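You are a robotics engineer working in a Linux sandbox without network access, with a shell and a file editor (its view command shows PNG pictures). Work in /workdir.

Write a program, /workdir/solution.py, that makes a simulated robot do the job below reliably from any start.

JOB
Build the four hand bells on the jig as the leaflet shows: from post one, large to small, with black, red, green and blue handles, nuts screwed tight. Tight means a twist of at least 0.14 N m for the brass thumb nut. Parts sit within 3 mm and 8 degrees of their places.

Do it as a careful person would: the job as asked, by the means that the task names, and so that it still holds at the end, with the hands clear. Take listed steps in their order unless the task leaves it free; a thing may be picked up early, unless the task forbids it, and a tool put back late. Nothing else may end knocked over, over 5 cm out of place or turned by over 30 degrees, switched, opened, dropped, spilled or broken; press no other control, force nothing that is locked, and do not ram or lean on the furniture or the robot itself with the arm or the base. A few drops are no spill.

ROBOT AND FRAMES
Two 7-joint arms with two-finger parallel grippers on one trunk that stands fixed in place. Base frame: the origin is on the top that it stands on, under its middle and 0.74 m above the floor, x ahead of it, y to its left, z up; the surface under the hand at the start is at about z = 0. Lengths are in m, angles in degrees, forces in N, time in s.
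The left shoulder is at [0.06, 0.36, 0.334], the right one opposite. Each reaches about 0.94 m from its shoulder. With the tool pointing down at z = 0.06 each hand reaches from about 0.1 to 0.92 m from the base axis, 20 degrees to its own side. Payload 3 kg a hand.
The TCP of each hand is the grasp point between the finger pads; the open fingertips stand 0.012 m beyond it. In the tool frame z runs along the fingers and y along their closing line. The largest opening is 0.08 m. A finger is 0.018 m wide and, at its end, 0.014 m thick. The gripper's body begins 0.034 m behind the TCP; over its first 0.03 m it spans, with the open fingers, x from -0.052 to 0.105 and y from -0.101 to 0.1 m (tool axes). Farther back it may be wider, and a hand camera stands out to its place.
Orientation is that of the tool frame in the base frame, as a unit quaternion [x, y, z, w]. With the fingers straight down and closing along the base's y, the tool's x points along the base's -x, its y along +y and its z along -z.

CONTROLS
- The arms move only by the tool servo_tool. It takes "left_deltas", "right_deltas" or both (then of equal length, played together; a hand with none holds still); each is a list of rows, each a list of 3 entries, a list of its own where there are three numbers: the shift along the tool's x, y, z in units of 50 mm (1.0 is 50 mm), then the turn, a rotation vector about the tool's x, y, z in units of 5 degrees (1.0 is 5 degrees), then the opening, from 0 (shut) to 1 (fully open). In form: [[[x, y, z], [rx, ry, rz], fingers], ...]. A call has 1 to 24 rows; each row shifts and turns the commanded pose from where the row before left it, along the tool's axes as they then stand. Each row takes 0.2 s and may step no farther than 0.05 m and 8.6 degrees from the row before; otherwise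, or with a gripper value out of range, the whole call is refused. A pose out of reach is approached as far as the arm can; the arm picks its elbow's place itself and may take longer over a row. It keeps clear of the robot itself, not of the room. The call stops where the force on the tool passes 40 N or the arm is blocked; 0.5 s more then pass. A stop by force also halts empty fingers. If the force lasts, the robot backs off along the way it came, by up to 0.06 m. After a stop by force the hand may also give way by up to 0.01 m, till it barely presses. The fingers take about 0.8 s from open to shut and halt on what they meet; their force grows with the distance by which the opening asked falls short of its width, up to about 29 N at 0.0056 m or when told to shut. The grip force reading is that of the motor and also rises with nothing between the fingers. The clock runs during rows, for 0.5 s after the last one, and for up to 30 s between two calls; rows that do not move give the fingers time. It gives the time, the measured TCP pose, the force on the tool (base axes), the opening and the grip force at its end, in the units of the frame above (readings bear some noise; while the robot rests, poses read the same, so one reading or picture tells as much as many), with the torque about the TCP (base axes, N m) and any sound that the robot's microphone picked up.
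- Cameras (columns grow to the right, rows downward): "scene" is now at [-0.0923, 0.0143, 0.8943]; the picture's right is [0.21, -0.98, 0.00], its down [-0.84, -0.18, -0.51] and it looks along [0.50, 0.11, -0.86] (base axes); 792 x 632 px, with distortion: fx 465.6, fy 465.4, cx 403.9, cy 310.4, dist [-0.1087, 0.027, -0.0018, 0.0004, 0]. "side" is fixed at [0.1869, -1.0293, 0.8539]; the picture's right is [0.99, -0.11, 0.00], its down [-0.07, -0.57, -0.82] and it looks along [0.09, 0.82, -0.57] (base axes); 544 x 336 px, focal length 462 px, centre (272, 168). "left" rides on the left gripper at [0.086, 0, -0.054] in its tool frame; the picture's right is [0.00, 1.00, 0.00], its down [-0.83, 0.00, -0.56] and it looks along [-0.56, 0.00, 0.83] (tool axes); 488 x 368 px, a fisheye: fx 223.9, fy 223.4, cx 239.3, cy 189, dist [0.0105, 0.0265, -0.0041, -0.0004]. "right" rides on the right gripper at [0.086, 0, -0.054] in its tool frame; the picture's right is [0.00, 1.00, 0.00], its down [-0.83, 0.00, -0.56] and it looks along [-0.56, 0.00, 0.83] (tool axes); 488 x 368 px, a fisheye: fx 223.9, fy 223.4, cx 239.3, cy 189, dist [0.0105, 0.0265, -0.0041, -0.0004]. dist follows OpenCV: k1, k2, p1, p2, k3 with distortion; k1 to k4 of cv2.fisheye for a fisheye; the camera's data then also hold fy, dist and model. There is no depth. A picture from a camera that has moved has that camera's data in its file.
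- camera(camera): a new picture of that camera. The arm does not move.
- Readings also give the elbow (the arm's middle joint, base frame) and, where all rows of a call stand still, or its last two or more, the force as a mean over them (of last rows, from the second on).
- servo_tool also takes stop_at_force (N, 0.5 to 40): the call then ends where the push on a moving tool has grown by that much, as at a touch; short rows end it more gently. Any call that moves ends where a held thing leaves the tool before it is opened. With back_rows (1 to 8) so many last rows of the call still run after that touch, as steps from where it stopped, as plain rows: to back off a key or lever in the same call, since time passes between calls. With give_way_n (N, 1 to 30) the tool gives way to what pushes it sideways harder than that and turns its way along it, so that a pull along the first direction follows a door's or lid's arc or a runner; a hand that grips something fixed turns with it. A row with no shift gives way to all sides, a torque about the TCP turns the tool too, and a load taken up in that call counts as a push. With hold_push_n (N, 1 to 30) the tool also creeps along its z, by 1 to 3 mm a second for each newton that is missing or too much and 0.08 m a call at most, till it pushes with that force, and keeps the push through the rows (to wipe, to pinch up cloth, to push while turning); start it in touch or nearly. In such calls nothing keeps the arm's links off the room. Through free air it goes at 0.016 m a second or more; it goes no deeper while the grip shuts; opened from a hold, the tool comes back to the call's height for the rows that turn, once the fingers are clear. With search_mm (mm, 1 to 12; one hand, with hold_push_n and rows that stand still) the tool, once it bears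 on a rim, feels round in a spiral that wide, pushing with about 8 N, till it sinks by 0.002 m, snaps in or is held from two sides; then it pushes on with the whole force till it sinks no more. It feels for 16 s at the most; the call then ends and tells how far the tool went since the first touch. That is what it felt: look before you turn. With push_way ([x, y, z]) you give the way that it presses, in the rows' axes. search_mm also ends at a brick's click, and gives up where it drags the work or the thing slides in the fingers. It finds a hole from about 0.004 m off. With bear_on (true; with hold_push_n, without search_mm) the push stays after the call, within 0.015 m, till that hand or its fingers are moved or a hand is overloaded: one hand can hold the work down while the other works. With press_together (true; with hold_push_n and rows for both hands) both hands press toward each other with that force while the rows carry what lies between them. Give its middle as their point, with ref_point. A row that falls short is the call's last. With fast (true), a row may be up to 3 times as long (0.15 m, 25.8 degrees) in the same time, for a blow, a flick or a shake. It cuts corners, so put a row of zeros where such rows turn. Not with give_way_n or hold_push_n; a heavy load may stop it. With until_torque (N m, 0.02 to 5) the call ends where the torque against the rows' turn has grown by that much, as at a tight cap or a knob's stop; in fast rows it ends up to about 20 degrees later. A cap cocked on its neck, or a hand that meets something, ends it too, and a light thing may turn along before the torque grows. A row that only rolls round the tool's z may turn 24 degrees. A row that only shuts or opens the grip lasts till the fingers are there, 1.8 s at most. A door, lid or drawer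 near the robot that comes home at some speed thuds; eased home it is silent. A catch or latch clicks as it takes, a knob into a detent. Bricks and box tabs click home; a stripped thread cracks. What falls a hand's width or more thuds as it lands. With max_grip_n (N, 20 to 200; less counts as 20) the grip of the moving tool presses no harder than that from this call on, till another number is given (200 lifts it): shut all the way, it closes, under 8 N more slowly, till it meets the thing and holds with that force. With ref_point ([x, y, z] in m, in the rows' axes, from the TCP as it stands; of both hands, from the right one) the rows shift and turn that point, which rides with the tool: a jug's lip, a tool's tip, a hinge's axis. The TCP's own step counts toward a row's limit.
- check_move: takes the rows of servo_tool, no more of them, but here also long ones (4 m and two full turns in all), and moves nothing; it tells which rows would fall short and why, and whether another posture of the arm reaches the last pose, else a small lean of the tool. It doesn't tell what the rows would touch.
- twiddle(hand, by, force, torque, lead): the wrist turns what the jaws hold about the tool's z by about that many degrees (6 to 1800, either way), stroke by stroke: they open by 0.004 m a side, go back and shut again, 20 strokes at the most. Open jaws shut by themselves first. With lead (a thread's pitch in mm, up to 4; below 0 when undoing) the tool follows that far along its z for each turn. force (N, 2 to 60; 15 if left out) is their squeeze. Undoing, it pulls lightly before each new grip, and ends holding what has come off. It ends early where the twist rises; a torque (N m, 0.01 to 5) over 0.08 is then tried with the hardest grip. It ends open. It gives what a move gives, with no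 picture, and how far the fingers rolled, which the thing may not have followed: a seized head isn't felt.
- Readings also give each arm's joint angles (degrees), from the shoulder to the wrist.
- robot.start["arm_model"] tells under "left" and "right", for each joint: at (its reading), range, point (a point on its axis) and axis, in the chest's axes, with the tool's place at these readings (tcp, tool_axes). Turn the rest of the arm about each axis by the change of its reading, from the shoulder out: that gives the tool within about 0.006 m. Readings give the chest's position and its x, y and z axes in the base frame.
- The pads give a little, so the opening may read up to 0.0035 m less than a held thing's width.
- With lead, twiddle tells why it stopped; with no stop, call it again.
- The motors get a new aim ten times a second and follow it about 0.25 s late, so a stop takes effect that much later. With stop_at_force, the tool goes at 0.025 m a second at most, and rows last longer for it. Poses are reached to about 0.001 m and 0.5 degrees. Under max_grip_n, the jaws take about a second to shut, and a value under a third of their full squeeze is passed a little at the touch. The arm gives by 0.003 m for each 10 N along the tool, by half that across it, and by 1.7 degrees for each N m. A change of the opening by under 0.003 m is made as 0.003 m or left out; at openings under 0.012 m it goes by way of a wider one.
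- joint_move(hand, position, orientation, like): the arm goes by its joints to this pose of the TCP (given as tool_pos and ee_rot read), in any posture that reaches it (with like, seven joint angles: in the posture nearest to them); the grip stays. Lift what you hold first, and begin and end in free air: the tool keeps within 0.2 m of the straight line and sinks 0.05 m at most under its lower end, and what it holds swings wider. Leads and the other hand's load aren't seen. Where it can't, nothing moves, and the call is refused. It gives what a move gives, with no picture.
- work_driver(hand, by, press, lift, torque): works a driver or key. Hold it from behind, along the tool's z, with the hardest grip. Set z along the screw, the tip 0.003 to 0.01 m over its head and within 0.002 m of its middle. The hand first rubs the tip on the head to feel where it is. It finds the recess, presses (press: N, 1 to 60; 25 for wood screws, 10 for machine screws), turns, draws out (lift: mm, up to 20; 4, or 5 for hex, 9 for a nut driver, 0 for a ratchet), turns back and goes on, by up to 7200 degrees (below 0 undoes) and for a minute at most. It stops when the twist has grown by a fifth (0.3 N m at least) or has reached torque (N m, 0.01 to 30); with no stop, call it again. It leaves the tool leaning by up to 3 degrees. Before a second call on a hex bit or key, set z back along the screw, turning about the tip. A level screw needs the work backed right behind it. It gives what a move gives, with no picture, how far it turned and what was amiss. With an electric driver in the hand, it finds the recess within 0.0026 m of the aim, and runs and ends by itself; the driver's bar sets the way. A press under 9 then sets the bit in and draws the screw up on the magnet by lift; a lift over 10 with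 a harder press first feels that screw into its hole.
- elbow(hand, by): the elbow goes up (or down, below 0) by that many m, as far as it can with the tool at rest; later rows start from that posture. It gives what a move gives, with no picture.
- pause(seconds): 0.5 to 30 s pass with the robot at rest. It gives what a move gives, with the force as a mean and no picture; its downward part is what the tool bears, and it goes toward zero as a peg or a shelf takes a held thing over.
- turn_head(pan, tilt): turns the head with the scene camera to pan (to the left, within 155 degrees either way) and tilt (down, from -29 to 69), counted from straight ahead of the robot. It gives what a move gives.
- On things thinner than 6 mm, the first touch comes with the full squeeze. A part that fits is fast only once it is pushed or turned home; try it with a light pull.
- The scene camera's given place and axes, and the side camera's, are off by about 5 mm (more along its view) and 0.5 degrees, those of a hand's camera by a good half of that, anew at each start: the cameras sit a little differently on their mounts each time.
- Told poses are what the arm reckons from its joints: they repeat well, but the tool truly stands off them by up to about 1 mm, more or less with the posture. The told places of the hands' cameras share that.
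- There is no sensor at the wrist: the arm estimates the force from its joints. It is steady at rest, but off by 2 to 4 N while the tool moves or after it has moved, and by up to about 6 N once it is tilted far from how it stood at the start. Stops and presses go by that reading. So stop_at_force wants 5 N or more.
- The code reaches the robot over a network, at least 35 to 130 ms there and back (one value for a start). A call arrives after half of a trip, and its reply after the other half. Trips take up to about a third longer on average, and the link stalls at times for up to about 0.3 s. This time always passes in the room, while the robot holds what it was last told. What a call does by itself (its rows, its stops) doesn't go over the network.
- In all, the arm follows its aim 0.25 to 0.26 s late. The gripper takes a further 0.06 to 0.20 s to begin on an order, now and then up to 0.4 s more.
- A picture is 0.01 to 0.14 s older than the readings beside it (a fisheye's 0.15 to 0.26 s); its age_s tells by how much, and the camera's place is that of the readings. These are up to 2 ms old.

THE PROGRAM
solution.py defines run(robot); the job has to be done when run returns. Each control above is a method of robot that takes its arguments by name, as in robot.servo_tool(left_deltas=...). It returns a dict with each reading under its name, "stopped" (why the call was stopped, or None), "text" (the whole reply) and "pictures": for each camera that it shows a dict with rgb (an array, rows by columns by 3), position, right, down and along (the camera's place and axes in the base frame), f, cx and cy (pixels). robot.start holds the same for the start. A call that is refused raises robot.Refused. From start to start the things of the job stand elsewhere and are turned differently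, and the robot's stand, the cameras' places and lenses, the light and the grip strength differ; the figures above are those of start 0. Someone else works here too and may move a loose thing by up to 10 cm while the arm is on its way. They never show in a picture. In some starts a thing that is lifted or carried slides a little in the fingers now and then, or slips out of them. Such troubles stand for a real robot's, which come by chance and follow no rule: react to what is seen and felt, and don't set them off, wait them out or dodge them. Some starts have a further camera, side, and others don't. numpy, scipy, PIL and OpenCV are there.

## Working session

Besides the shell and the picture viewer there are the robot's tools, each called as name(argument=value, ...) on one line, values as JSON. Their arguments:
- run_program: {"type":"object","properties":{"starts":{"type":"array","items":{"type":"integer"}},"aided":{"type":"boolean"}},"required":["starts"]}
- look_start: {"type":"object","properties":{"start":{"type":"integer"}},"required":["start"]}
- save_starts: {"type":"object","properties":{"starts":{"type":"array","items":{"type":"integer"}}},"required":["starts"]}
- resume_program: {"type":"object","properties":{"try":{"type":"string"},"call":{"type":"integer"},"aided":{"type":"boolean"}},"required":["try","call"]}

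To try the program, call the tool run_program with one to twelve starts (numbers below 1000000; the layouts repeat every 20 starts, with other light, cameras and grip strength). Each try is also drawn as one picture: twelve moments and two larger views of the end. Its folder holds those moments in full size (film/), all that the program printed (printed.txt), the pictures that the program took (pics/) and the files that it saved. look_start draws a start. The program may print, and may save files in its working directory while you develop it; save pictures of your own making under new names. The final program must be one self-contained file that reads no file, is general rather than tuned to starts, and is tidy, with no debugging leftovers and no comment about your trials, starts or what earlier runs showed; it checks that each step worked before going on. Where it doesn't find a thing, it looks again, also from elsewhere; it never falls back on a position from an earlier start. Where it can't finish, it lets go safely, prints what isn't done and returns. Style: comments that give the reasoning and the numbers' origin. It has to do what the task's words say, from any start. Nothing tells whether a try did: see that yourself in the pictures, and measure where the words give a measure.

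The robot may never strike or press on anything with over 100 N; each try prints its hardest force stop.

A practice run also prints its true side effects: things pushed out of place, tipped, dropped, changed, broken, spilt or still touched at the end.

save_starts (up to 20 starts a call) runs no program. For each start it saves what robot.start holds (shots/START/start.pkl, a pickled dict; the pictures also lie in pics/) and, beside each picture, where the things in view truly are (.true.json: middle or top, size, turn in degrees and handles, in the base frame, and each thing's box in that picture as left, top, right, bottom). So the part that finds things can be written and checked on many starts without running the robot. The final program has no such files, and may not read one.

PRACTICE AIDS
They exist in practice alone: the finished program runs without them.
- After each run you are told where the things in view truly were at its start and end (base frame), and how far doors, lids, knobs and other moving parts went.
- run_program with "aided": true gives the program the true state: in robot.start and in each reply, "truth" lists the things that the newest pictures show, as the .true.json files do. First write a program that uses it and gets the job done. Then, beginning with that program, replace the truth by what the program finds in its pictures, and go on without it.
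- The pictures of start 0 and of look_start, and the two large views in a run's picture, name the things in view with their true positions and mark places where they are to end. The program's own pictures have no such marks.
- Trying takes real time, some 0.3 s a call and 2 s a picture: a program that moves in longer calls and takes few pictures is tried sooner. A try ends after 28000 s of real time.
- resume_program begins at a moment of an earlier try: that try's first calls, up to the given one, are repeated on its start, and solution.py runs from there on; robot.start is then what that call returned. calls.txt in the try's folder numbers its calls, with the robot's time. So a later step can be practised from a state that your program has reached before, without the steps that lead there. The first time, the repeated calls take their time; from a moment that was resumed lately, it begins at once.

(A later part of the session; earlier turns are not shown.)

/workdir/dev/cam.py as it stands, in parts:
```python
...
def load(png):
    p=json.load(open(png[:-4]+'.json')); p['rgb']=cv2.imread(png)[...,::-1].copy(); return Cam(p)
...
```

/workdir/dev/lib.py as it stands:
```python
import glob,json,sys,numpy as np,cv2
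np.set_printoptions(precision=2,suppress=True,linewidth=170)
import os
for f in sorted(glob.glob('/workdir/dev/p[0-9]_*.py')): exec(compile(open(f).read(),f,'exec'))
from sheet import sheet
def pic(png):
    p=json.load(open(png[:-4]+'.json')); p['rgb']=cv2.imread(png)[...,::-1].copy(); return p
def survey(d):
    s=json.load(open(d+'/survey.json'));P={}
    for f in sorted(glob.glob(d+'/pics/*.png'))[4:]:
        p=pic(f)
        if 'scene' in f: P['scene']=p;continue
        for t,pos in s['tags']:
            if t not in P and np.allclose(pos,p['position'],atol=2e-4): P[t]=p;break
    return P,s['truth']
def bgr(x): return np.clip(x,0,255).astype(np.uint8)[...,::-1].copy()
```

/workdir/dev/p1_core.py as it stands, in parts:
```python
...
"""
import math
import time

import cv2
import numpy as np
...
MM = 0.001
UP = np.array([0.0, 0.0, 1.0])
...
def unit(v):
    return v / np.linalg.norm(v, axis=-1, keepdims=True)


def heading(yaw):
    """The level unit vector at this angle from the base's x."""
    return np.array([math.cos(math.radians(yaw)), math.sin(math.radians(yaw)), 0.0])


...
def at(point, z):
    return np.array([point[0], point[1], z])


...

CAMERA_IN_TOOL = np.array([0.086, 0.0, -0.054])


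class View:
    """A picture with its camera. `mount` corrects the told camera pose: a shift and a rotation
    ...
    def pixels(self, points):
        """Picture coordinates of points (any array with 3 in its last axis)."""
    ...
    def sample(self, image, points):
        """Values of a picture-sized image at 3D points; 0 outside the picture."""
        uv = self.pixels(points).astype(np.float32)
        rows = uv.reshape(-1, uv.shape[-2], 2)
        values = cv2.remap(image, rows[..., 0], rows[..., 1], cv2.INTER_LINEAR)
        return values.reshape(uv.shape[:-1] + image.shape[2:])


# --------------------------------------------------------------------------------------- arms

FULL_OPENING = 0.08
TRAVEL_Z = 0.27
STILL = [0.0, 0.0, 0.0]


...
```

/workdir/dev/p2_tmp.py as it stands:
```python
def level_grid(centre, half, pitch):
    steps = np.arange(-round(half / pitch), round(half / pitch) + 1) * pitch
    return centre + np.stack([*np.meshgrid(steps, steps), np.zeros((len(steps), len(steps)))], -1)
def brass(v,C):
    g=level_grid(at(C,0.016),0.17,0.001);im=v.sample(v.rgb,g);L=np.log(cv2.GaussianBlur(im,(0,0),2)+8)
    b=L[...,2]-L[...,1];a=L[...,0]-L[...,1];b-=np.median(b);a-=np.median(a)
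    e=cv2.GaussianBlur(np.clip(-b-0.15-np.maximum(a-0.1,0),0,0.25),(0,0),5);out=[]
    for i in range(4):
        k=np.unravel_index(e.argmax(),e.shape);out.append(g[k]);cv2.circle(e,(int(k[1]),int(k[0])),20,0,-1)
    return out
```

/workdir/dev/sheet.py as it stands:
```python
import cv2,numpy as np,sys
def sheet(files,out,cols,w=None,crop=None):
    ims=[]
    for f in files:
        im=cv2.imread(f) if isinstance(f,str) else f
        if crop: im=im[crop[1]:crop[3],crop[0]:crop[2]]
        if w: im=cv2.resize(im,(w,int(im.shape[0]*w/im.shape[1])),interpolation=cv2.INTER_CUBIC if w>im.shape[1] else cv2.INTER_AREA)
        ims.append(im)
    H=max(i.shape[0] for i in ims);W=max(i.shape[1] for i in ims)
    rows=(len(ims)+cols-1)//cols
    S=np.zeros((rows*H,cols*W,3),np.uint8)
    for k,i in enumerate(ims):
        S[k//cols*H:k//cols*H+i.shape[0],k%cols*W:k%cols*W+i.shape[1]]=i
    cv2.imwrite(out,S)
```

View /workdir/dev/a.png

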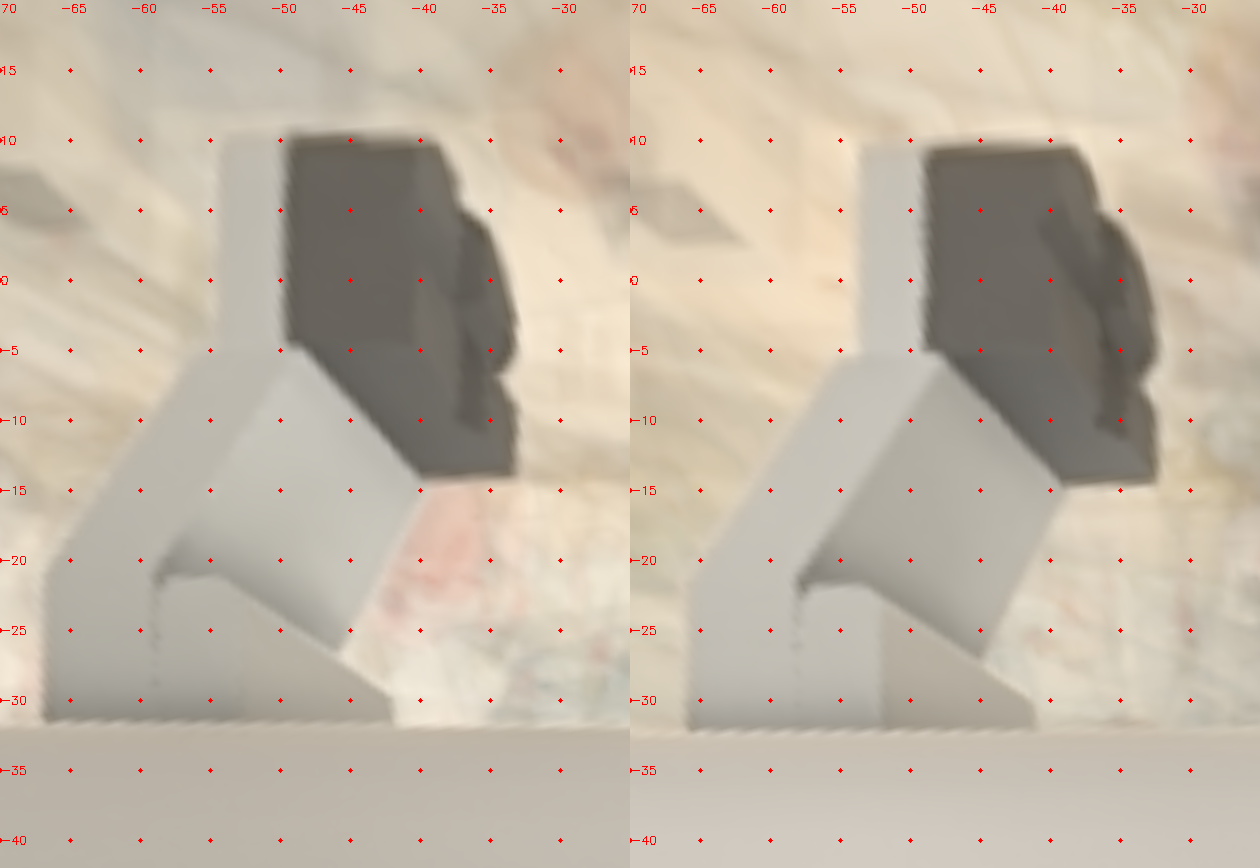

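```bash
cd /workdir/dev; mv p2_tmp.py old/
cat > p2_fit.py <<'E'
# ------------------------------------------------------------------- fitting outlines to edges

def level_grid(centre, half, pitch):
    """Points of a level square grid; its columns run along the base's x, its rows along y."""
    steps = np.arange(-round(half / pitch), round(half / pitch) + 1) * pitch
    return centre + np.stack([*np.meshgrid(steps, steps), np.zeros((len(steps), len(steps)))], -1)


def polygon(corners, spacing=1 * MM):
    """An outline (points and their tangents) along a closed polygon."""
    points, tangents = [], []
    for start, end in zip(corners, np.roll(corners, -1, 0)):
        count = max(1, round(np.linalg.norm(end - start) / spacing))
        points.append(start + np.outer((np.arange(count) + 0.5) / count, end - start))
        tangents.append(np.tile(unit(end - start), (count, 1)))
    return np.vstack(points), np.vstack(tangents)


def rectangle(centre, yaw, length, width, spacing=1 * MM):
    corners = [(-1, -1), (1, -1), (1, 1), (-1, 1)]
    return polygon(np.array([centre + (a * length * heading(yaw) + b * width * heading(yaw + 90)) / 2
                             for a, b in corners]), spacing)


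def circle(centre, radius, count=48):
    angle = np.linspace(0, 2 * np.pi, count, endpoint=False)
    ring = np.c_[np.cos(angle), np.sin(angle), 0 * angle]
    return centre + radius * ring, np.cross(UP, ring)


def joined(*outlines):
    return tuple(np.vstack(column) for column in zip(*outlines))


def edge_strength(view, outline, shifts):
    """For each shift of an outline: how sharply the picture changes across it, from 0 to 1."""
    points, tangents = outline
    along = unit(view.pixels(points + 0.1 * MM * tangents) - view.pixels(points))
    moved = points + shifts[:, None]
    slope_x, slope_y = (view.sample(slopes, moved) for slopes in view.slopes)
    across = slope_x * along[:, 1:] - slope_y * along[:, :1]
    # Saturating, so that a highlight's edge counts no more than a plain one.
    return np.tanh(np.linalg.norm(across, axis=2) / 0.3).mean(1)


def fit_shift(pairs, reach, plane=np.eye(3)[:2]):
    """The shift within `plane` that lays outlines best on the edges of their views, and the
    strength of those edges. `pairs` holds (view, outline)."""
    best = np.zeros(3)
    for half, pitch in ((reach, 0.5 * MM), (0.5 * MM, 0.1 * MM)):
        shifts = best + level_grid(np.zeros(3), half, pitch).reshape(-1, 3)[:, :2] @ plane
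        strength = np.mean([edge_strength(view, outline, shifts) for view, outline in pairs], 0)
        best = shifts[strength.argmax()]
    return best, strength.max()


# A dark finger pad's outline as the hand's camera sees it: tool x, depth behind its face, tool z.
PAD = np.array([[8.8, 9.4, 10], [8.8, 0, 10], [-8.8, 0.5, 10], [-8.8, 0.5, -5.2], [-8.8, 8.7, -5.5], [8.8, 9.1, -5.2]]) * MM


def fit_mount(views, point, axes):
    """Finds the error of a hand camera's told pose from where it sees the two open pads. That
    makes it right at the TCP, where it matters. The tool's pose is that of the last view."""
    # The mean of several pictures keeps the pads and washes out what lies behind them.
    picture = dict(views[-1].picture, rgb=np.mean([view.rgb for view in views], 0))
    outlines = [polygon(point + ((PAD + [0, FULL_OPENING / 2, 0]) * [1, side, 1]) @ axes.T) for side in (-1, 1)]
    middles = np.array([points.mean(0) for points, _ in outlines])
    likely_error = np.array([2 * MM, 2 * MM, 5 * MM, 0.005, 0.005, 0.005])  # the task's figures
    mount = np.zeros(6)
    for reach in (10 * MM, 2 * MM, 1 * MM):
        view = View(picture, mount)
        shifts, strengths = zip(*(fit_shift([(view, outline)], reach, axes.T[1:]) for outline in outlines))
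        seen = view.pixels(middles + shifts)
        mount = likely_error * least_squares(
            lambda x: np.r_[(View(picture, x * likely_error).pixels(middles) - seen).ravel() / 0.1, x], np.zeros(6)).x
    return mount, min(strengths)
E
python - <<'E'
import re
s=open('/workdir/dev/p1_core.py').read()
s=s.replace("import math\nimport time\n","import math\nimport time\nfrom functools import cached_property\n")
s=s.replace('''        return values.reshape(uv.shape[:-1] + image.shape[2:])
''','''        return values.reshape(uv.shape[:-1] + image.shape[2:])

    @cached_property
    def slopes(self):
        """Change of each colour per pixel along the rows and columns, relative to the light there."""
        light = cv2.GaussianBlur(self.rgb.mean(2), (0, 0), 6)[..., None] + 15
        smooth = cv2.GaussianBlur(self.rgb, (0, 0), 0.7)
        return [cv2.Scharr(smooth, -1, *order) / 32 / light for order in ((1, 0), (0, 1))]
''')
open('/workdir/dev/p1_core.py','w').write(s)
E
cat >> lib.py <<'E'
STARTS=(0,3,7,8,12,13,16)
_M={}
def calibrated(s,run='012'):
    d=f'/workdir/runs/{run}_start{s}';P,T=survey(d);A=json.load(open(d+'/survey.json'))['aims'];V={'scene':View(P['scene'])}
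    for side,use,off in(('right',('tray0','tray1','digit0'),[85.9,0.3,-54.9]),('left',('cups0','cups1','rod_0'),[86.2,0,-53.6])):
        vs=[View(P[t]) for t in use];v=vs[-1]
        C=np.array([[0,1,0],[-0.826,0,-0.5636],[-0.5636,0,0.826]]);R=v.axes.T@C
        m,e=fit_mount(vs,v.eye-R@np.array(off)*1e-3,R);_M[s,side]=m,e
        for t in P:
            if t!='scene' and (side=='left')==('cup' in t or 'rod' in t): V[t]=View(P[t],m);V[t].tool=V[t].axes.T@C
    return V,T,A
def sideview(v,o,x0,x1,y0,y1,s=8,g=0.7):
    d=np.array(o)-v.eye;d[2]=0;d=unit(d);ex=np.array([d[1],-d[0],0])
    a=np.arange(x0,x1,1/s);b=np.arange(y1,y0,-1/s);A,B=np.meshgrid(a,b)
    im=bgr(255*(v.sample(v.rgb,np.array(o)+(A[...,None]*ex+B[...,None]*UP)*1e-3)/230)**g)
    for x in range(-60,60,5):
        for y in range(0,200,5):
            if x0<=x<x1 and y0<=y<y1:
                cv2.circle(im,(int((x-x0)*s),int((y1-y)*s)),1,(0,0,255) if x else (255,255,0),-1)
                if y%10==0: cv2.putText(im,str(y),(0,int((y1-y)*s)+4),0,0.4,(0,0,255))
    return im
E
cat > t.py <<'E'
from lib import *
import lib
for s in STARTS:
    V,T,A=calibrated(s)
    for side in('right','left'):
        m,e=lib._M[s,side];print(s,side,m[:3]*1e3,np.degrees(m[3:]),round(e,2))
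V,T,A=calibrated(0)
print({n:[t['size'] for t in T[n]] for n in T if 'rod' not in n and 'ferr' not in n})
ims=[sideview(V['cupb_0'],at(A['cupb'],0),-30,30,-15,65)]
for s in (12,3):
    V,T,A=calibrated(s)
    ims+=[sideview(V['cups0'],at(A['cup'],0),-30,30,-15,65)][:0]+[sideview(V['handle_0'],at(A['handle'],0),-20,20,-15,65),sideview(V['cup_0'],at(A['cup'],0),-35,35,-15,65)]
cv2.imwrite('a.png',np.hstack(ims))
E
python t.py
```

```text
0 right [ 0.15  1.42 -3.92] [-0.06 -0.04 -0.14] 0.87
0 left [ 2.02 -2.81  5.45] [ 0.1   0.01 -0.18] 0.81
3 right [ 0.35 -1.65 -5.53] [ 0.05  0.01 -0.02] 0.88
3 left [-0.48  3.92  2.52] [-0.12 -0.02  0.01] 0.85
7 right [-0.66 -0.96 -0.08] [ 0.03 -0.14 -0.27] 0.85
7 left [-0.88  1.24 -3.82] [-0.05 -0.04  0.01] 0.87
8 right [-0.4  -2.89 -0.87] [ 0.1  -0.08 -0.14] 0.86
8 left [ 1.53 -3.14 -8.07] [0.1  0.17 0.22] 0.89
12 right [ 1.64 -0.15  3.57] [0.01 0.13 0.11] 0.87
12 left [ 2.72 -1.18 -6.52] [0.03 0.17 0.1 ] 0.88
13 right [ 0.05  0.54 -8.33] [-0.04 -0.1  -0.28] 0.82
13 left [-3.01 -1.49 -8.45] [ 0.04 -0.22 -0.19] 0.87
16 right [-5.94  0.07  2.62] [ 0.   -0.16  0.28] 0.83
16 left [-1.78  0.8   4.38] [-0.02 -0.09 -0.01] 0.85
{'hand bell jig': [[0.33, 0.084, 0.07]], 'bell cup': [[0.058, 0.06, 0.049], [0.052, 0.055, 0.045], [0.047, 0.05, 0.041], [0.042, 0.044, 0.037]], 'black bell handle': [[0.02, 0.02, 0.052]], 'red bell handle': [[0.02, 0.02, 0.052]], 'green bell handle': [[0.02, 0.02, 0.052]]}
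```

View /workdir/dev/a.png

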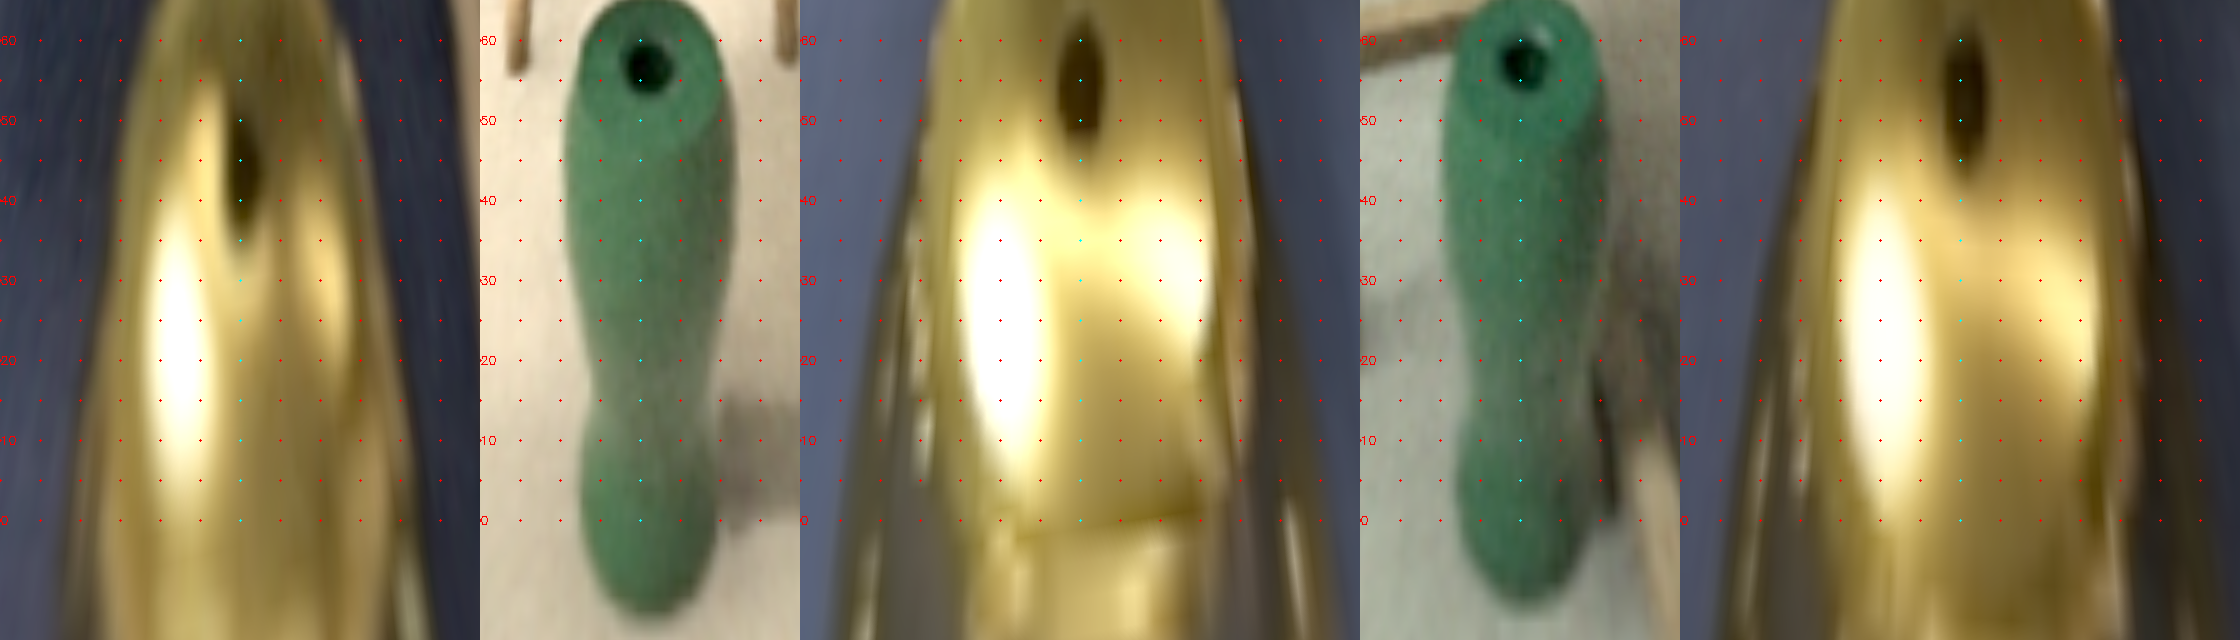

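```bash
cd /workdir/dev; cat > t.py <<'E'
from lib import *
import lib
V,T,A=calibrated(0)
P0=np.array([0.295,0.073,0.05]);out=[]
for f in sorted(glob.glob('../runs/010_start0/pics/*_right.png')+glob.glob('../runs/010_start0/pics/*_left.png')):
    v=View(pic(f),lib._M[0,'left' if 'left' in f else 'right'][0]);d=P0-v.eye
    uv=v.pixels(P0[None])[0]
    if np.linalg.norm(d)<0.3 and 0<uv[1]<330 and 30<uv[0]<450: out.append((round(np.degrees(np.arctan2(np.hypot(*d[:2]),-d[2]))),f[-14:],round(np.linalg.norm(d),2),v))
print([o[:3] for o in out])
out.sort(key=lambda o:-o[0])
cv2.imwrite('a.png',np.hstack([sideview(o[3],at(P0,0),-32,32,0,175,6) for o in out[:5]]))
E
python t.py
```

```text
[(28, '/300_right.png', np.float64(0.18)), (28, '/335_right.png', np.float64(0.18)), (26, '/338_right.png', np.float64(0.19))]
```

View /workdir/dev/a.png

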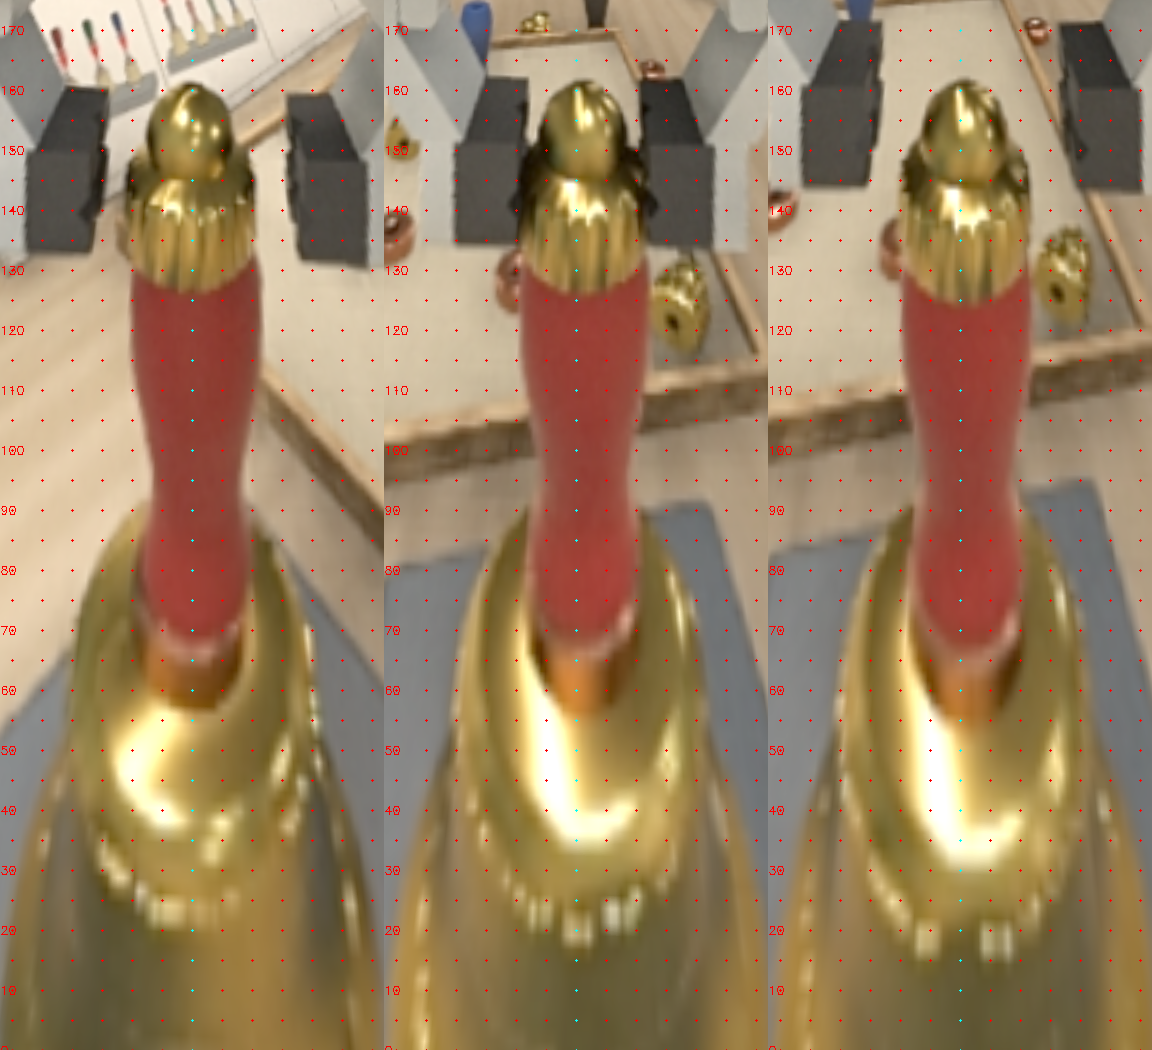

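```bash
cd /workdir/dev; cat > t.py <<'E'
from lib import *
import lib
out=[]
for s in STARTS:
  V,T,A=calibrated(s)
  for t,v in V.items():
    for k in (0,3):
      P0=np.array(T['bell cup'][k]['centre']);d=P0-v.eye;uv=v.pixels(P0[None])[0]
      if np.linalg.norm(d)<0.36 and 20<uv[1]<225 and 40<uv[0]<440: out.append((round(np.degrees(np.arctan2(np.hypot(*d[:2]),-d[2]))),s,t,k,round(float(np.linalg.norm(d)),2),v,P0))
out.sort(key=lambda o:-o[0])
o2=[o for o in out if o[3]==0][:2]+[o for o in out if o[3]==3][:2]
print([o[:5] for o in o2])
cv2.imwrite('a.png',np.hstack([sideview(o[5],at(o[6],0),-35,35,-25,75,6) for o in o2]))
E
python t.py
```

```text
[(36, 16, 'rod_0', 0, 0.22), (31, 8, 'rod_0', 0, 0.21), (35, 13, 'rod_0', 3, 0.23), (24, 0, 'cups0', 3, 0.29)]
```

View /workdir/dev/a.png

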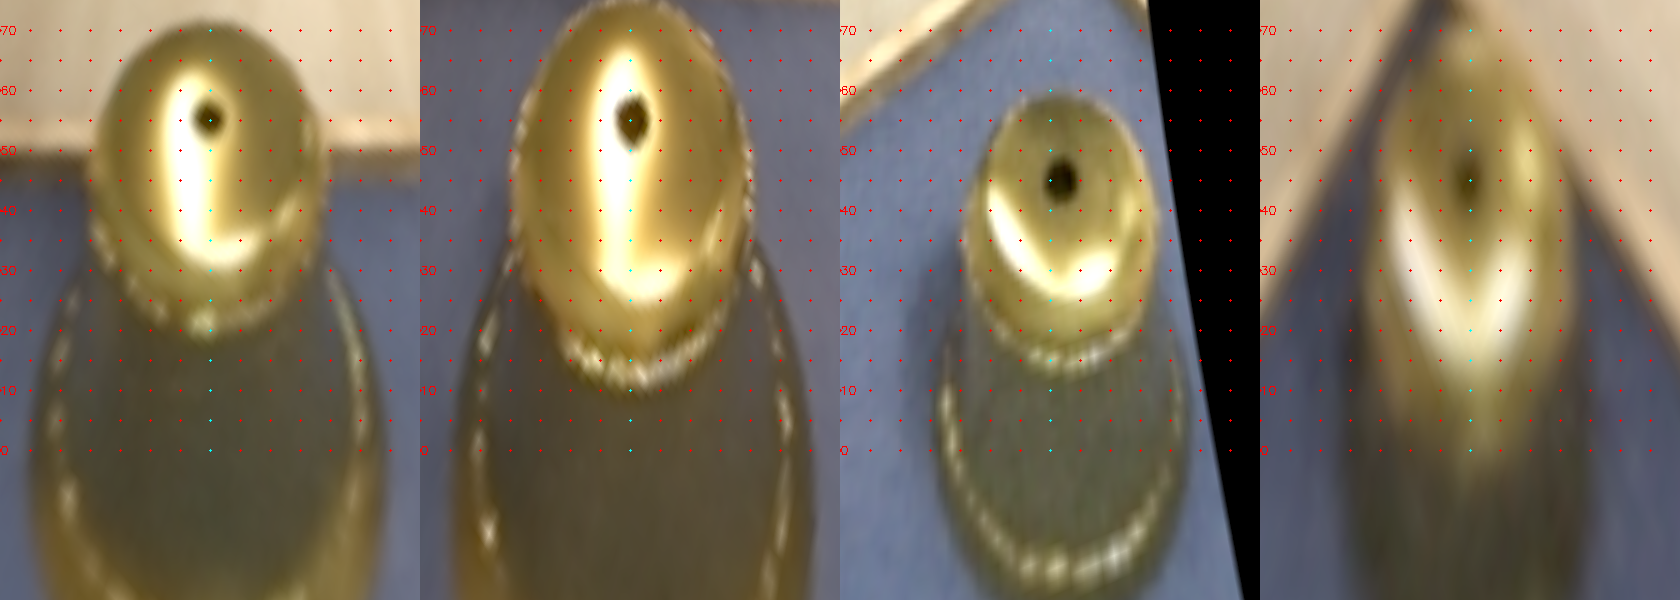

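```bash
cd /workdir/dev; cat > p3_shapes.py <<'E'
# ---------------------------------------------------------------------------------- the parts

class Shape:
    """A turned part. `profile` lists (height, radius) in mm; `rings` the circles on it that show
    from above, such as its bore."""

    def __init__(self, name, colour, profile, rings=()):
        self.name, self.colour = name, colour
        self.profile = np.array(profile, float) * MM
        self.rings = np.array(rings, float).reshape(-1, 2) * MM
        self.height, self.radius = self.profile.max(0)

    def radius_at(self, height):
        return np.interp(height, *self.profile.T)

    def outline(self, view, base):
        """The edges that a camera sees of the part standing on `base`. Seen from the camera,
        level circles stay circles on a level plane, so the silhouette is the rim of their union."""
        heights = np.union1d(self.profile[:, 0], np.arange(0, self.height, 1.5 * MM))
        radii = self.radius_at(heights)
        points, tangents = joined(*(circle(base + h * UP, r, 60) for h, r in zip(heights, radii)))
        drop = view.eye[2] - base[2] - heights
        flat = (points - view.eye)[:, :2] / (view.eye[2] - points[:, 2:])
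        centres = (base - view.eye)[:2] / drop[:, None]
        depth = (radii / drop - np.linalg.norm(flat[:, None] - centres, axis=2)).max(1) * drop.mean()
        rim = np.flatnonzero(depth < 0.02 * MM)
        # Keep one point for each millimetre of the rim.
        rim = rim[np.unique((flat[rim] * drop.mean() / MM).round(), axis=0, return_index=True)[1]]
        return joined((points[rim], tangents[rim]), *(circle(base + h * UP, r, 40) for h, r in self.rings))


def cup_shape(name, height, mouth, waist):
    profile = [(0, mouth), (2, mouth - 0.5), (0.18 * height, 0.55 * waist + 0.45 * mouth), (0.4 * height, waist + 0.5),
               (0.6 * height, waist), (0.8 * height, waist), (0.9 * height, 0.84 * waist), (0.97 * height, 0.5 * waist), (height, 3)]
    return Shape(name, "brass", profile, [(height, 3)])


CUPS = [cup_shape(f"{size} cup", 49 - 4 * i, 29 - 2.65 * i, 19.3 - 1.33 * i)
        for i, size in enumerate(("largest", "large", "small", "smallest"))]
FERRULE = Shape("ferrule", "copper", [(0, 9), (10, 9)], [(10, 9), (10, 3.2)])
HANDLES = [Shape(f"{colour} handle", colour, [(0, 8), (3, 8), (12, 6.3), (20, 7.2), (30, 9.2), (40, 10), (47, 9.4), (52, 8.3)], [(52, 3)])
           for colour in ("black", "red", "green", "blue")]
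NUT = Shape("nut", "brass", [(0, 10.4), (11, 10.4), (11.1, 4.5), (14, 6.3), (17, 7), (20, 6.3), (22.5, 4.3), (24, 1)])
E
cat > t.py <<'E'
from lib import *
import lib
D={s:calibrated(s) for s in STARTS}
def cases(kind):
    for s,(V,T,A) in D.items():
        if kind in('ferrule','handle'):
            sh=FERRULE if kind=='ferrule' else HANDLES[0]
            for i in (0,1): yield s,V[f'{kind}_{i}'],sh,np.array(A[kind])-UP*sh.height/2
        if kind=='cup':
            for t,k in(('cup',0),('cupb',3)): yield s,V[t+'_0'],CUPS[k],at(A[t],0.0063)
if __name__=='__main__':
  for kind in('ferrule','handle','cup'):
    E=[]
    for s,v,sh,p in cases(kind):
        d,e=fit_shift([(v,sh.outline(v,p))],0.005);E.append(np.r_[(v.tool.T@d)[:2]*1e3,d[:2]*1e3,e])
    E=np.array(E);print(kind,'mean',E.mean(0),'sd',E.std(0));print(E.T)
E
python t.py
```

```text
ferrule mean [ 1.4  -0.36 -0.74 -0.87  0.67] sd [0.65 0.81 1.06 0.86 0.07]
[[ 2.32  1.27  1.39  1.44  0.7   0.13  1.63  2.04  1.25  1.34  2.63  0.51  1.15  1.75]
 [ 0.03 -0.27 -1.15 -1.18  0.63 -0.43 -0.94 -0.82 -0.93 -0.56  0.99  1.42 -1.16 -0.73]
 [-2.3   0.   -1.    1.1  -0.8   0.4  -1.7  -0.1  -1.    0.4  -2.7  -1.5  -1.2   0.  ]
 [-0.3  -1.3  -1.5  -1.5   0.5  -0.2  -0.8  -2.2  -1.2  -1.4   0.8  -0.1  -1.1  -1.9 ]
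 [ 0.72  0.74  0.59  0.82  0.65  0.72  0.64  0.59  0.69  0.71  0.64  0.56  0.65  0.65]]
handle mean [ 1.09 -0.54 -0.81 -0.61  0.71] sd [0.69 0.6  0.89 0.83 0.07]
[[ 1.92  0.99  0.48  1.15 -0.02 -0.28  1.25  1.42  1.26  1.08  2.44  1.65  0.77  1.17]
 [-0.    0.13 -0.61 -1.19 -0.32 -0.86 -0.14 -0.77 -1.14 -0.54  0.48  0.2  -1.27 -1.56]
 [-1.9  -0.6  -0.6   0.4   0.1   0.9  -1.3  -1.1  -1.3   0.1  -2.3  -1.7  -1.3  -0.7 ]
 [ 0.3  -0.8  -0.5  -1.6  -0.3  -0.2   0.3  -1.3  -1.1  -1.2   1.3  -0.5  -0.9  -2.  ]
 [ 0.74  0.83  0.67  0.81  0.7   0.73  0.6   0.69  0.79  0.77  0.62  0.69  0.61  0.64]]
cup mean [ 0.08 -0.31 -0.04 -0.3   0.67] sd [0.54 0.46 0.6  0.46 0.06]
[[-0.13 -0.39  0.73 -0.04 -0.19 -0.14  1.05  0.17  0.18 -0.23  0.99  0.49 -0.75 -0.62]
 [-0.25 -0.17 -0.5  -0.5  -0.37 -0.39  0.35 -0.3   0.06  0.22 -0.85 -1.54  0.11 -0.27]
 [ 0.2   0.5  -0.6   0.3   0.3   0.3  -1.1  -0.2  -0.2   0.2  -1.1  -0.7   0.8   0.7 ]
 [-0.2   0.   -0.7  -0.4  -0.3  -0.3   0.4  -0.3   0.    0.3  -0.8  -1.5   0.   -0.4 ]
 [ 0.55  0.65  0.64  0.73  0.62  0.75  0.64  0.76  0.66  0.71  0.63  0.72  0.6   0.67]]
```

```bash
cd /workdir/dev; for f in ../runs/010_start0/pics/33[58]_right.json; do cut -c1-140 $f; echo; done; python - <<'E'
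from lib import *
for s in (0,3,7,8):
    V,T,A=calibrated(s);P,_=survey(f'../runs/012_start{s}')
    for t,z in(('ferrule_0',0.08),('handle_1',0.1),('rod_0',0.155),('rod_1',0.155)):
        v=View(P[t]);C=np.array([[0,1,0],[-0.826,0,-0.5636],[-0.5636,0,0.826]]);R=v.axes.T@C
        print(s,t,R.T@(v.eye-at(A[t[:-2]],z))*1e3,end='  ')
    print()
E
```

```text
{"position": [0.3077, 0.1565, 0.2089], "right": [0.9867, -0.1625, 0.0019], "down": [-0.1377, -0.8303, 0.54], "along": [-0.0862, -0.5331, -0.

{"position": [0.3078, 0.1565, 0.2181], "right": [0.9859, -0.1673, -0.0013], "down": [-0.1399, -0.8288, 0.5418], "along": [-0.0917, -0.534, -

0 ferrule_0 [ 86.04   0.54 -54.21]  0 handle_1 [ 85.75   0.09 -53.99]  0 rod_0 [ 86.7   -0.22 -53.02]  0 rod_1 [ 86.74  -0.06 -52.87]  
3 ferrule_0 [ 86.26  -0.48 -54.69]  3 handle_1 [ 86.59  -0.72 -54.43]  3 rod_0 [ 86.16   0.57 -53.95]  3 rod_1 [ 85.64  -0.04 -53.69]  
7 ferrule_0 [ 86.03   0.04 -54.56]  7 handle_1 [ 85.2   -0.71 -55.48]  7 rod_0 [ 86.28  -0.11 -53.24]  7 rod_1 [ 86.49  -0.61 -53.31]  
8 ferrule_0 [ 86.3   -0.97 -54.69]  8 handle_1 [ 86.67  -0.3  -55.12]  8 rod_0 [ 86.22   0.41 -53.39]  8 rod_1 [ 85.92  -0.11 -53.19]  
```

```bash
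cd /workdir/dev; cat > t2.py <<'E'
from lib import *
import lib
C=np.array([[0,1,0],[-0.826,0,-0.5636],[-0.5636,0,0.826]])
for side,off in(('right',[85.9,0.3,-54.9]),('left',[86.2,0,-53.6])):
 res=[]
 for s in STARTS:
    V,T,A=calibrated(s);m0=lib._M[s,side][0]
    parts=[]
    if side=='right':
        parts=[(FERRULE,np.array(t['centre'])) for t in T['copper ferrule']]+[(HANDLES[0],np.array(t['centre'])) for n in T if 'handle' in n for t in T[n] if t['tilt']<5]
        parts=[(sh,at(p,0.006 if p[2]-sh.height/2>0.003 else 0)) for sh,p in parts]
    else:
        parts=[(CUPS[k],at(t['centre'],0.006)) for k,t in enumerate(T['bell cup'])]
        parts+=[(Shape('r','',[(0,2.5),(75,2.5)],[(0,10.5),(75,2.5)]),at(t['centre'],0.048)) for t in T['clapper rod']]
    obs=[]
    for t,v in V.items():
        if t=='scene' or (side=='left')!=('cup' in t or 'rod' in t):continue
        for k,(sh,p) in enumerate(parts):
            q=p+UP*sh.height*0.7;uv=v.pixels(q[None])[0]
            if not(25<uv[1]<225 and abs(uv[0]-240)<170) or np.linalg.norm(q-v.eye)>0.31:continue
            d,e=fit_shift([(v,sh.outline(v,p))],0.004)
            if e>0.45 and abs(d).max()<0.0039:obs.append((v.picture,k,q,v.pixels((q+d)[None])[0]))
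    sc=np.array([.003,.003,.005,.006,.006,.006])
    def f(x):
        return np.r_[np.concatenate([(View(dict(p,rgb=[0]),x[:6]*sc).pixels((q+np.r_[x[6+2*k:8+2*k]*4e-4,0])[None])[0]-uv)/0.4 for p,k,q,uv in obs]),x]
    r=least_squares(f,np.r_[m0/sc,np.zeros(2*len(parts))],loss='soft_l1');m=r.x[:6]*sc
    use=('tray0','tray1','digit0') if side=='right' else('cups0','cups1','rod_0')
    v0=View(V[use[-1]].picture);R=v0.axes.T@C;pt=v0.eye-R@np.array(off)*1e-3
    v=View(dict(v0.picture,rgb=np.mean([V[t].rgb for t in use],0)),m)
    sh=[R.T@fit_shift([(v,polygon(pt+((PAD+[0,.04,0])*[1,k,1])@R.T))],0.004,R.T[1:])[0]*1e3 for k in(-1,1)]
    res.append([(sh[0][1]+sh[1][1])/2,(sh[1][1]-sh[0][1])/2,(sh[0][2]+sh[1][2])/2])
    print(side,s,len(obs),m[:3]*1e3,np.degrees(m[3:]),'pad dy,dspread,dz',np.array(res[-1]),round(np.median(abs(f(r.x)[:2*len(obs)]))*.4,2))
 print(np.mean(res,0),np.std(res,0))
E
python t2.py
```

```text
right 0 43 [-0.5   1.58 -3.6 ] [-0.51  0.24 -0.2 ] pad dy,dspread,dz [-0.05 -0.45 -1.1 ] 0.21
right 3 48 [ 0.49 -0.35 -5.48] [ 0.1   0.19 -0.09] pad dy,dspread,dz [ 0.6 -0.6 -1.4] 0.17
right 7 44 [-1.04  0.22 -0.65] [ 0.23  0.16 -0.09] pad dy,dspread,dz [ 0.05 -0.25 -1.15] 0.25
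right 8 41 [ 0.32 -1.19 -1.23] [ 0.17 -0.05 -0.24] pad dy,dspread,dz [ 0.9 -0.6 -1.9] 0.18
right 12 48 [2.31 0.33 3.91] [-0.2   0.17 -0.02] pad dy,dspread,dz [ 0.85 -0.45 -0.85] 0.19
right 13 49 [ 0.51  1.51 -8.93] [-0.21 -0.36 -0.24] pad dy,dspread,dz [-0.1  -0.3  -1.75] 0.22
right 16 44 [-5.33  0.63  2.59] [-0.29 -0.08  0.16] pad dy,dspread,dz [ 0.8 -0.4 -1.3] 0.17
[ 0.44 -0.44 -1.35] [0.42 0.12 0.34]
left 0 23 [ 1.67 -1.89  5.6 ] [ 0.23  0.21 -0.21] pad dy,dspread,dz [ 0.05 -0.45 -0.65] 0.1
left 3 24 [-0.39  4.31  2.87] [-0.18  0.06 -0.02] pad dy,dspread,dz [ 0.25 -0.35 -0.4 ] 0.17
left 7 24 [-0.21  1.6  -3.14] [-0.07 -0.11 -0.13] pad dy,dspread,dz [ 0.7 -0.4 -0.2] 0.1
left 8 23 [ 2.2  -2.55 -7.99] [ 0.08 -0.08  0.39] pad dy,dspread,dz [-0.  -0.3 -0.7] 0.07
left 12 25 [ 2.73 -0.37 -6.35] [0.19 0.25 0.06] pad dy,dspread,dz [ 0.25 -0.35 -0.5 ] 0.13
left 13 23 [-3.28 -1.26 -8.06] [-0.12  0.01 -0.53] pad dy,dspread,dz [ 0.45 -0.25 -0.45] 0.17
left 16 22 [-1.06  0.86  4.65] [ 0.07 -0.24 -0.03] pad dy,dspread,dz [ 0.5 -0.1  0.2] 0.13
[ 0.31 -0.31 -0.39] [0.23 0.11 0.28]
```

```bash
cd /workdir/dev; python - <<'E'
s=open('p2_fit.py').read()
i=s.index("# A dark finger pad's outline")
s=s[:i]+'''# The outline of a dark pad of the open gripper as the hand's camera sees it, in tool axes.
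PAD = np.array([[8.8, 49.0, 9.4], [8.8, 39.6, 9.4], [-8.8, 40.1, 9.4],
                [-8.8, 40.1, -5.8], [-8.8, 48.3, -6.1], [8.8, 48.7, -5.8]]) * MM


def fit_mount(views):
    """Finds the error of a hand camera's told pose from where it sees the two open pads. That
    makes it right at the TCP, where it matters. Also returns how clear the pads' edges were."""
    # The mean of several pictures keeps the pads and washes out what lies behind them.
    picture = dict(views[-1].picture, rgb=np.mean([view.rgb for view in views], 0))
    told = View(picture)
    axes = told.axes.T @ CAMERA_AXES
    outlines = [polygon(told.eye + (PAD * [1, side, 1] - CAMERA_IN_TOOL) @ axes.T) for side in (-1, 1)]
    middles = np.array([points.mean(0) for points, _ in outlines])
    likely_error = np.array([2 * MM, 2 * MM, 5 * MM, 0.004, 0.004, 0.004])  # from the cameras' data
    mount = np.zeros(6)
    for reach in (10 * MM, 2 * MM, 1 * MM):
        view = View(picture, mount)
        shifts, strengths = zip(*(fit_shift([(view, outline)], reach, axes.T[1:]) for outline in outlines))
        seen = view.pixels(middles + shifts)

        def misses(x):
            return np.r_[(View(picture, x * likely_error).pixels(middles) - seen).ravel() / 0.1, x]

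        mount = least_squares(misses, np.zeros(6)).x * likely_error
    return mount, min(strengths)
'''
open('p2_fit.py','w').write(s)
s=open('p1_core.py').read()
s=s.replace("CAMERA_IN_TOOL = np.array([0.086, 0.0, -0.054])\n","CAMERA_IN_TOOL = np.array([0.086, 0.0, -0.054])\nCAMERA_AXES = np.array([[0, 1, 0], [-0.826, 0, -0.5636], [-0.5636, 0, 0.826]])  # right, down, along\n")
open('p1_core.py','w').write(s)
s=open('lib.py').read()
s=s.replace("m,e=fit_mount(vs,v.eye-R@np.array(off)*1e-3,R)","m,e=fit_mount(vs)")
open('lib.py','w').write(s)
E
python t.py | grep mean
cat > t3.py <<'E'
from t import *
# tune profiles by edge strength with the shift refitted
def tune(kind,make,x0,steps):
    cs=list(cases(kind));x=np.array(x0,float)
    if kind=='cup':
        cs=[(s,V[t],k,at(T['bell cup'][k]['centre'],0.0063)) for s,(V,T,A) in D.items() for t in('cups0','cups1','cup_0','cupb_0') for k in range(4)]
        cs=[c for c in cs if 30<c[1].pixels(c[3][None]+0.03*UP)[0,1]<215 and abs(c[1].pixels(c[3][None]+0.03*UP)[0,0]-240)<150]
    for rep in range(2):
        ps=[p+fit_shift([(v,make(x,k).outline(v,p))],0.003)[0] for s,v,k,p in cs]
        def sc(x): return np.mean([edge_strength(v,make(x,k).outline(v,p),np.zeros((1,3)))[0] for (s,v,k,_),p in zip(cs,ps)])
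        b=sc(x)
        for i in range(len(x)):
            for d in(steps[i],-steps[i]):
                for n in range(4):
                    y=x.copy();y[i]+=d;c=sc(y)
                    if c>b:x,b=y,c
                    else:break
        print(kind,len(cs),x,round(b,3))
tune('ferrule',lambda x,k:Shape('','',[(0,x[0]),(x[2],x[0])],[(x[2],x[0]),(x[2],x[1])]),[9,3.2,10],[.15,.15,.2])
tune('handle',lambda x,k:Shape('','',list(zip((0,3,12,20,30,40,47,52),x[:8])),[(52,x[8])]),[8,8,6.3,7.2,9.2,10,9.4,8.3,3],[.2]*9)
def cup(x,k):
    H=49-4*k;m=x[0]-x[1]*k;w=x[2]-x[3]*k
    return Shape('','',[(0,m),(2,m-.5),(.18*H,w+x[4]*(m-w)),(.4*H,w+.5),(.6*H,w),(x[5]*H,w),(.9*H,x[6]*w),(.97*H,.5*w),(H,3)],[(H,x[7])])
tune('cup',cup,[29,2.65,19.3,1.33,.45,.8,.84,3],[.25,.1,.2,.1,.1,.02,.03,.15])
E
time python t3.py
```

```text
ferrule mean [-0.21 -0.03  0.06  0.19  0.67] sd [0.68 0.79 0.67 0.8  0.07]
handle mean [-0.38 -0.26  0.41  0.01  0.69] sd [0.59 0.54 0.62 0.65 0.07]
cup mean [-0.08 -0.31  0.12 -0.28  0.67] sd [0.49 0.42 0.54 0.44 0.06]
ferrule 14 [ 8.85  3.05 10.  ] 0.68
ferrule 14 [ 8.85  3.05 10.  ] 0.68
handle 14 [ 8.8  8.8  6.9  7.4 10.  10.6 10.2  9.1  3. ] 0.747
handle 14 [ 8.8  9.   6.9  7.6  9.8 10.4 10.2  9.1  3. ] 0.756
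cup 80 [29.25  2.65 20.1   0.93  0.55  0.86  0.84  2.55] 0.713
cup 80 [29.25  2.65 19.9   0.93  0.55  0.88  0.84  2.55] 0.721
real	0m24.459s
user	0m23.917s
sys	0m0.804s
```

```bash
cd /workdir/dev; python - <<'E'
s=open('p3_shapes.py').read()
s=s.replace('''    profile = [(0, mouth), (2, mouth - 0.5), (0.18 * height, 0.55 * waist + 0.45 * mouth), (0.4 * height, waist + 0.5),
               (0.6 * height, waist), (0.8 * height, waist), (0.9 * height, 0.84 * waist), (0.97 * height, 0.5 * waist), (height, 3)]
    return Shape(name, "brass", profile, [(height, 3)])''','''    profile = [(0, mouth), (2, mouth - 0.5), (0.18 * height, 0.45 * waist + 0.55 * mouth), (0.4 * height, waist + 0.5),
               (0.86 * height, waist), (0.92 * height, 0.8 * waist), (0.97 * height, 0.5 * waist), (height, 2.6)]
    return Shape(name, "brass", profile, [(height, 2.6)])''')
s=s.replace("29 - 2.65 * i, 19.3 - 1.33 * i","29.25 - 2.65 * i, 19.8 - 1.0 * i")
s=s.replace("[(0, 9), (10, 9)], [(10, 9), (10, 3.2)]","[(0, 8.9), (10, 8.9)], [(10, 8.9), (10, 3)]")
s=s.replace("[(0, 8), (3, 8), (12, 6.3), (20, 7.2), (30, 9.2), (40, 10), (47, 9.4), (52, 8.3)]","[(0, 8.7), (3, 8.7), (12, 6.8), (20, 7.5), (30, 9.6), (40, 10.3), (47, 10), (52, 9)]")
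open('p3_shapes.py','w').write(s)
s=open('p1_core.py').read()
s=s.replace('''    @cached_property
    def slopes(self):''','''    @cached_property
    def clear(self):
        """1 where the picture shows the room: for a hand, inside the lens's circle and off the gripper."""
        rows, columns = np.indices(self.rgb.shape[:2])
        across, down = (columns - self.centre[0]) / self.focal[0], (rows - self.centre[1]) / self.focal[1]
        if not self.fisheye:
            return np.ones(rows.shape, np.float32)
        return ((np.hypot(across, down) < 1.03) & (down < np.where(abs(across) < 0.28, 0.52, 0.19))).astype(np.float32)

    @cached_property
    def tint(self):
        """Log red/green, log blue/green and log brightness, each relative to the table's wood.
        The wood is taken from the warmer of the bright pixels, which undoes the camera's cast."""
        logs = np.log(cv2.GaussianBlur(self.rgb, (0, 0), 0.7) + 8)
        tint = np.dstack([logs[..., 0] - logs[..., 1], logs[..., 2] - logs[..., 1], logs.mean(2)])
        pixels = tint[::2, ::2][self.clear[::2, ::2] > 0]
        pixels = pixels[pixels[:, 2] > np.quantile(pixels[:, 2], 0.45)]
        warmth = pixels[:, 0] - pixels[:, 1]
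        low, high = np.quantile(warmth, [0.7, 0.92])
        return tint - np.median(pixels[(warmth >= low) & (warmth <= high)], 0)

    @cached_property
    def slopes(self):''')
open('p1_core.py','w').write(s)
E
cat > t3.py <<'E'
from lib import *
import matplotlib;matplotlib.use('Agg');import matplotlib.pyplot as plt
fig,ax=plt.subplots(1,2,figsize=(18,9));S={}
for s in STARTS:
    V,T,A=calibrated(s)
    for t,v in V.items():
        if t=='scene':continue
        def add(k,pts):
            pts=np.array(pts);ok=v.sample(v.clear,pts)>0.99
            if np.linalg.norm(pts[0]-v.eye)<0.34 and ok.all(): S.setdefault(k,[]).append(v.sample(v.tint,pts)[::max(1,len(pts)//4)])
        for n in T:
            for x in T[n]:
                p=np.array(x['centre'])
                if 'ferr' in n: add('copper',circle(p+0.004*UP,0.006,8)[0]);add('floor' if p[2]>0.008 else 'wood',circle(p-0.005*UP,0.024,4)[0]) if p[2]>0.008 else None
                if 'handle' in n and x['tilt']<5: add(n.split()[0],circle(p+0.01*UP,0.0065,8)[0])
                if 'cup' in n: add('cup',circle(p+0.018*UP,0.011,8)[0]);add('felt',circle(at(p,0.006),0.04,4)[0])
                if 'jig' in n: add('jig',[at(p,0.023)+0.078*k*heading(x['yaw'])+0.03*heading(x['yaw']+90) for k in(-1,0,1)])
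        for k in range(4): add('nut',circle(np.array(A[f'nut{k}']),0.005,4)[0])
cols=dict(copper='chocolate',floor='khaki',black='k',red='r',green='g',cup='gold',felt='navy',jig='gray',nut='olive')
for k,c in cols.items():
    x=np.vstack(S[k]);ax[0].scatter(x[:,0],x[:,1],c=c,s=6);ax[1].scatter(x[:,1],x[:,2],c=c,s=6);print(k,np.percentile(x,[10,50,90],0).T.ravel())
for a in ax:a.grid()
plt.tight_layout();plt.savefig('a.png',dpi=80)
E
python t3.py
```

```text
Traceback (most recent call last):
  File "/workdir/dev/t3.py", line 2, in <module>
    import matplotlib;matplotlib.use('Agg');import matplotlib.pyplot as plt
    ^^^^^^^^^^^^^^^^^
ModuleNotFoundError: No module named 'matplotlib'
```

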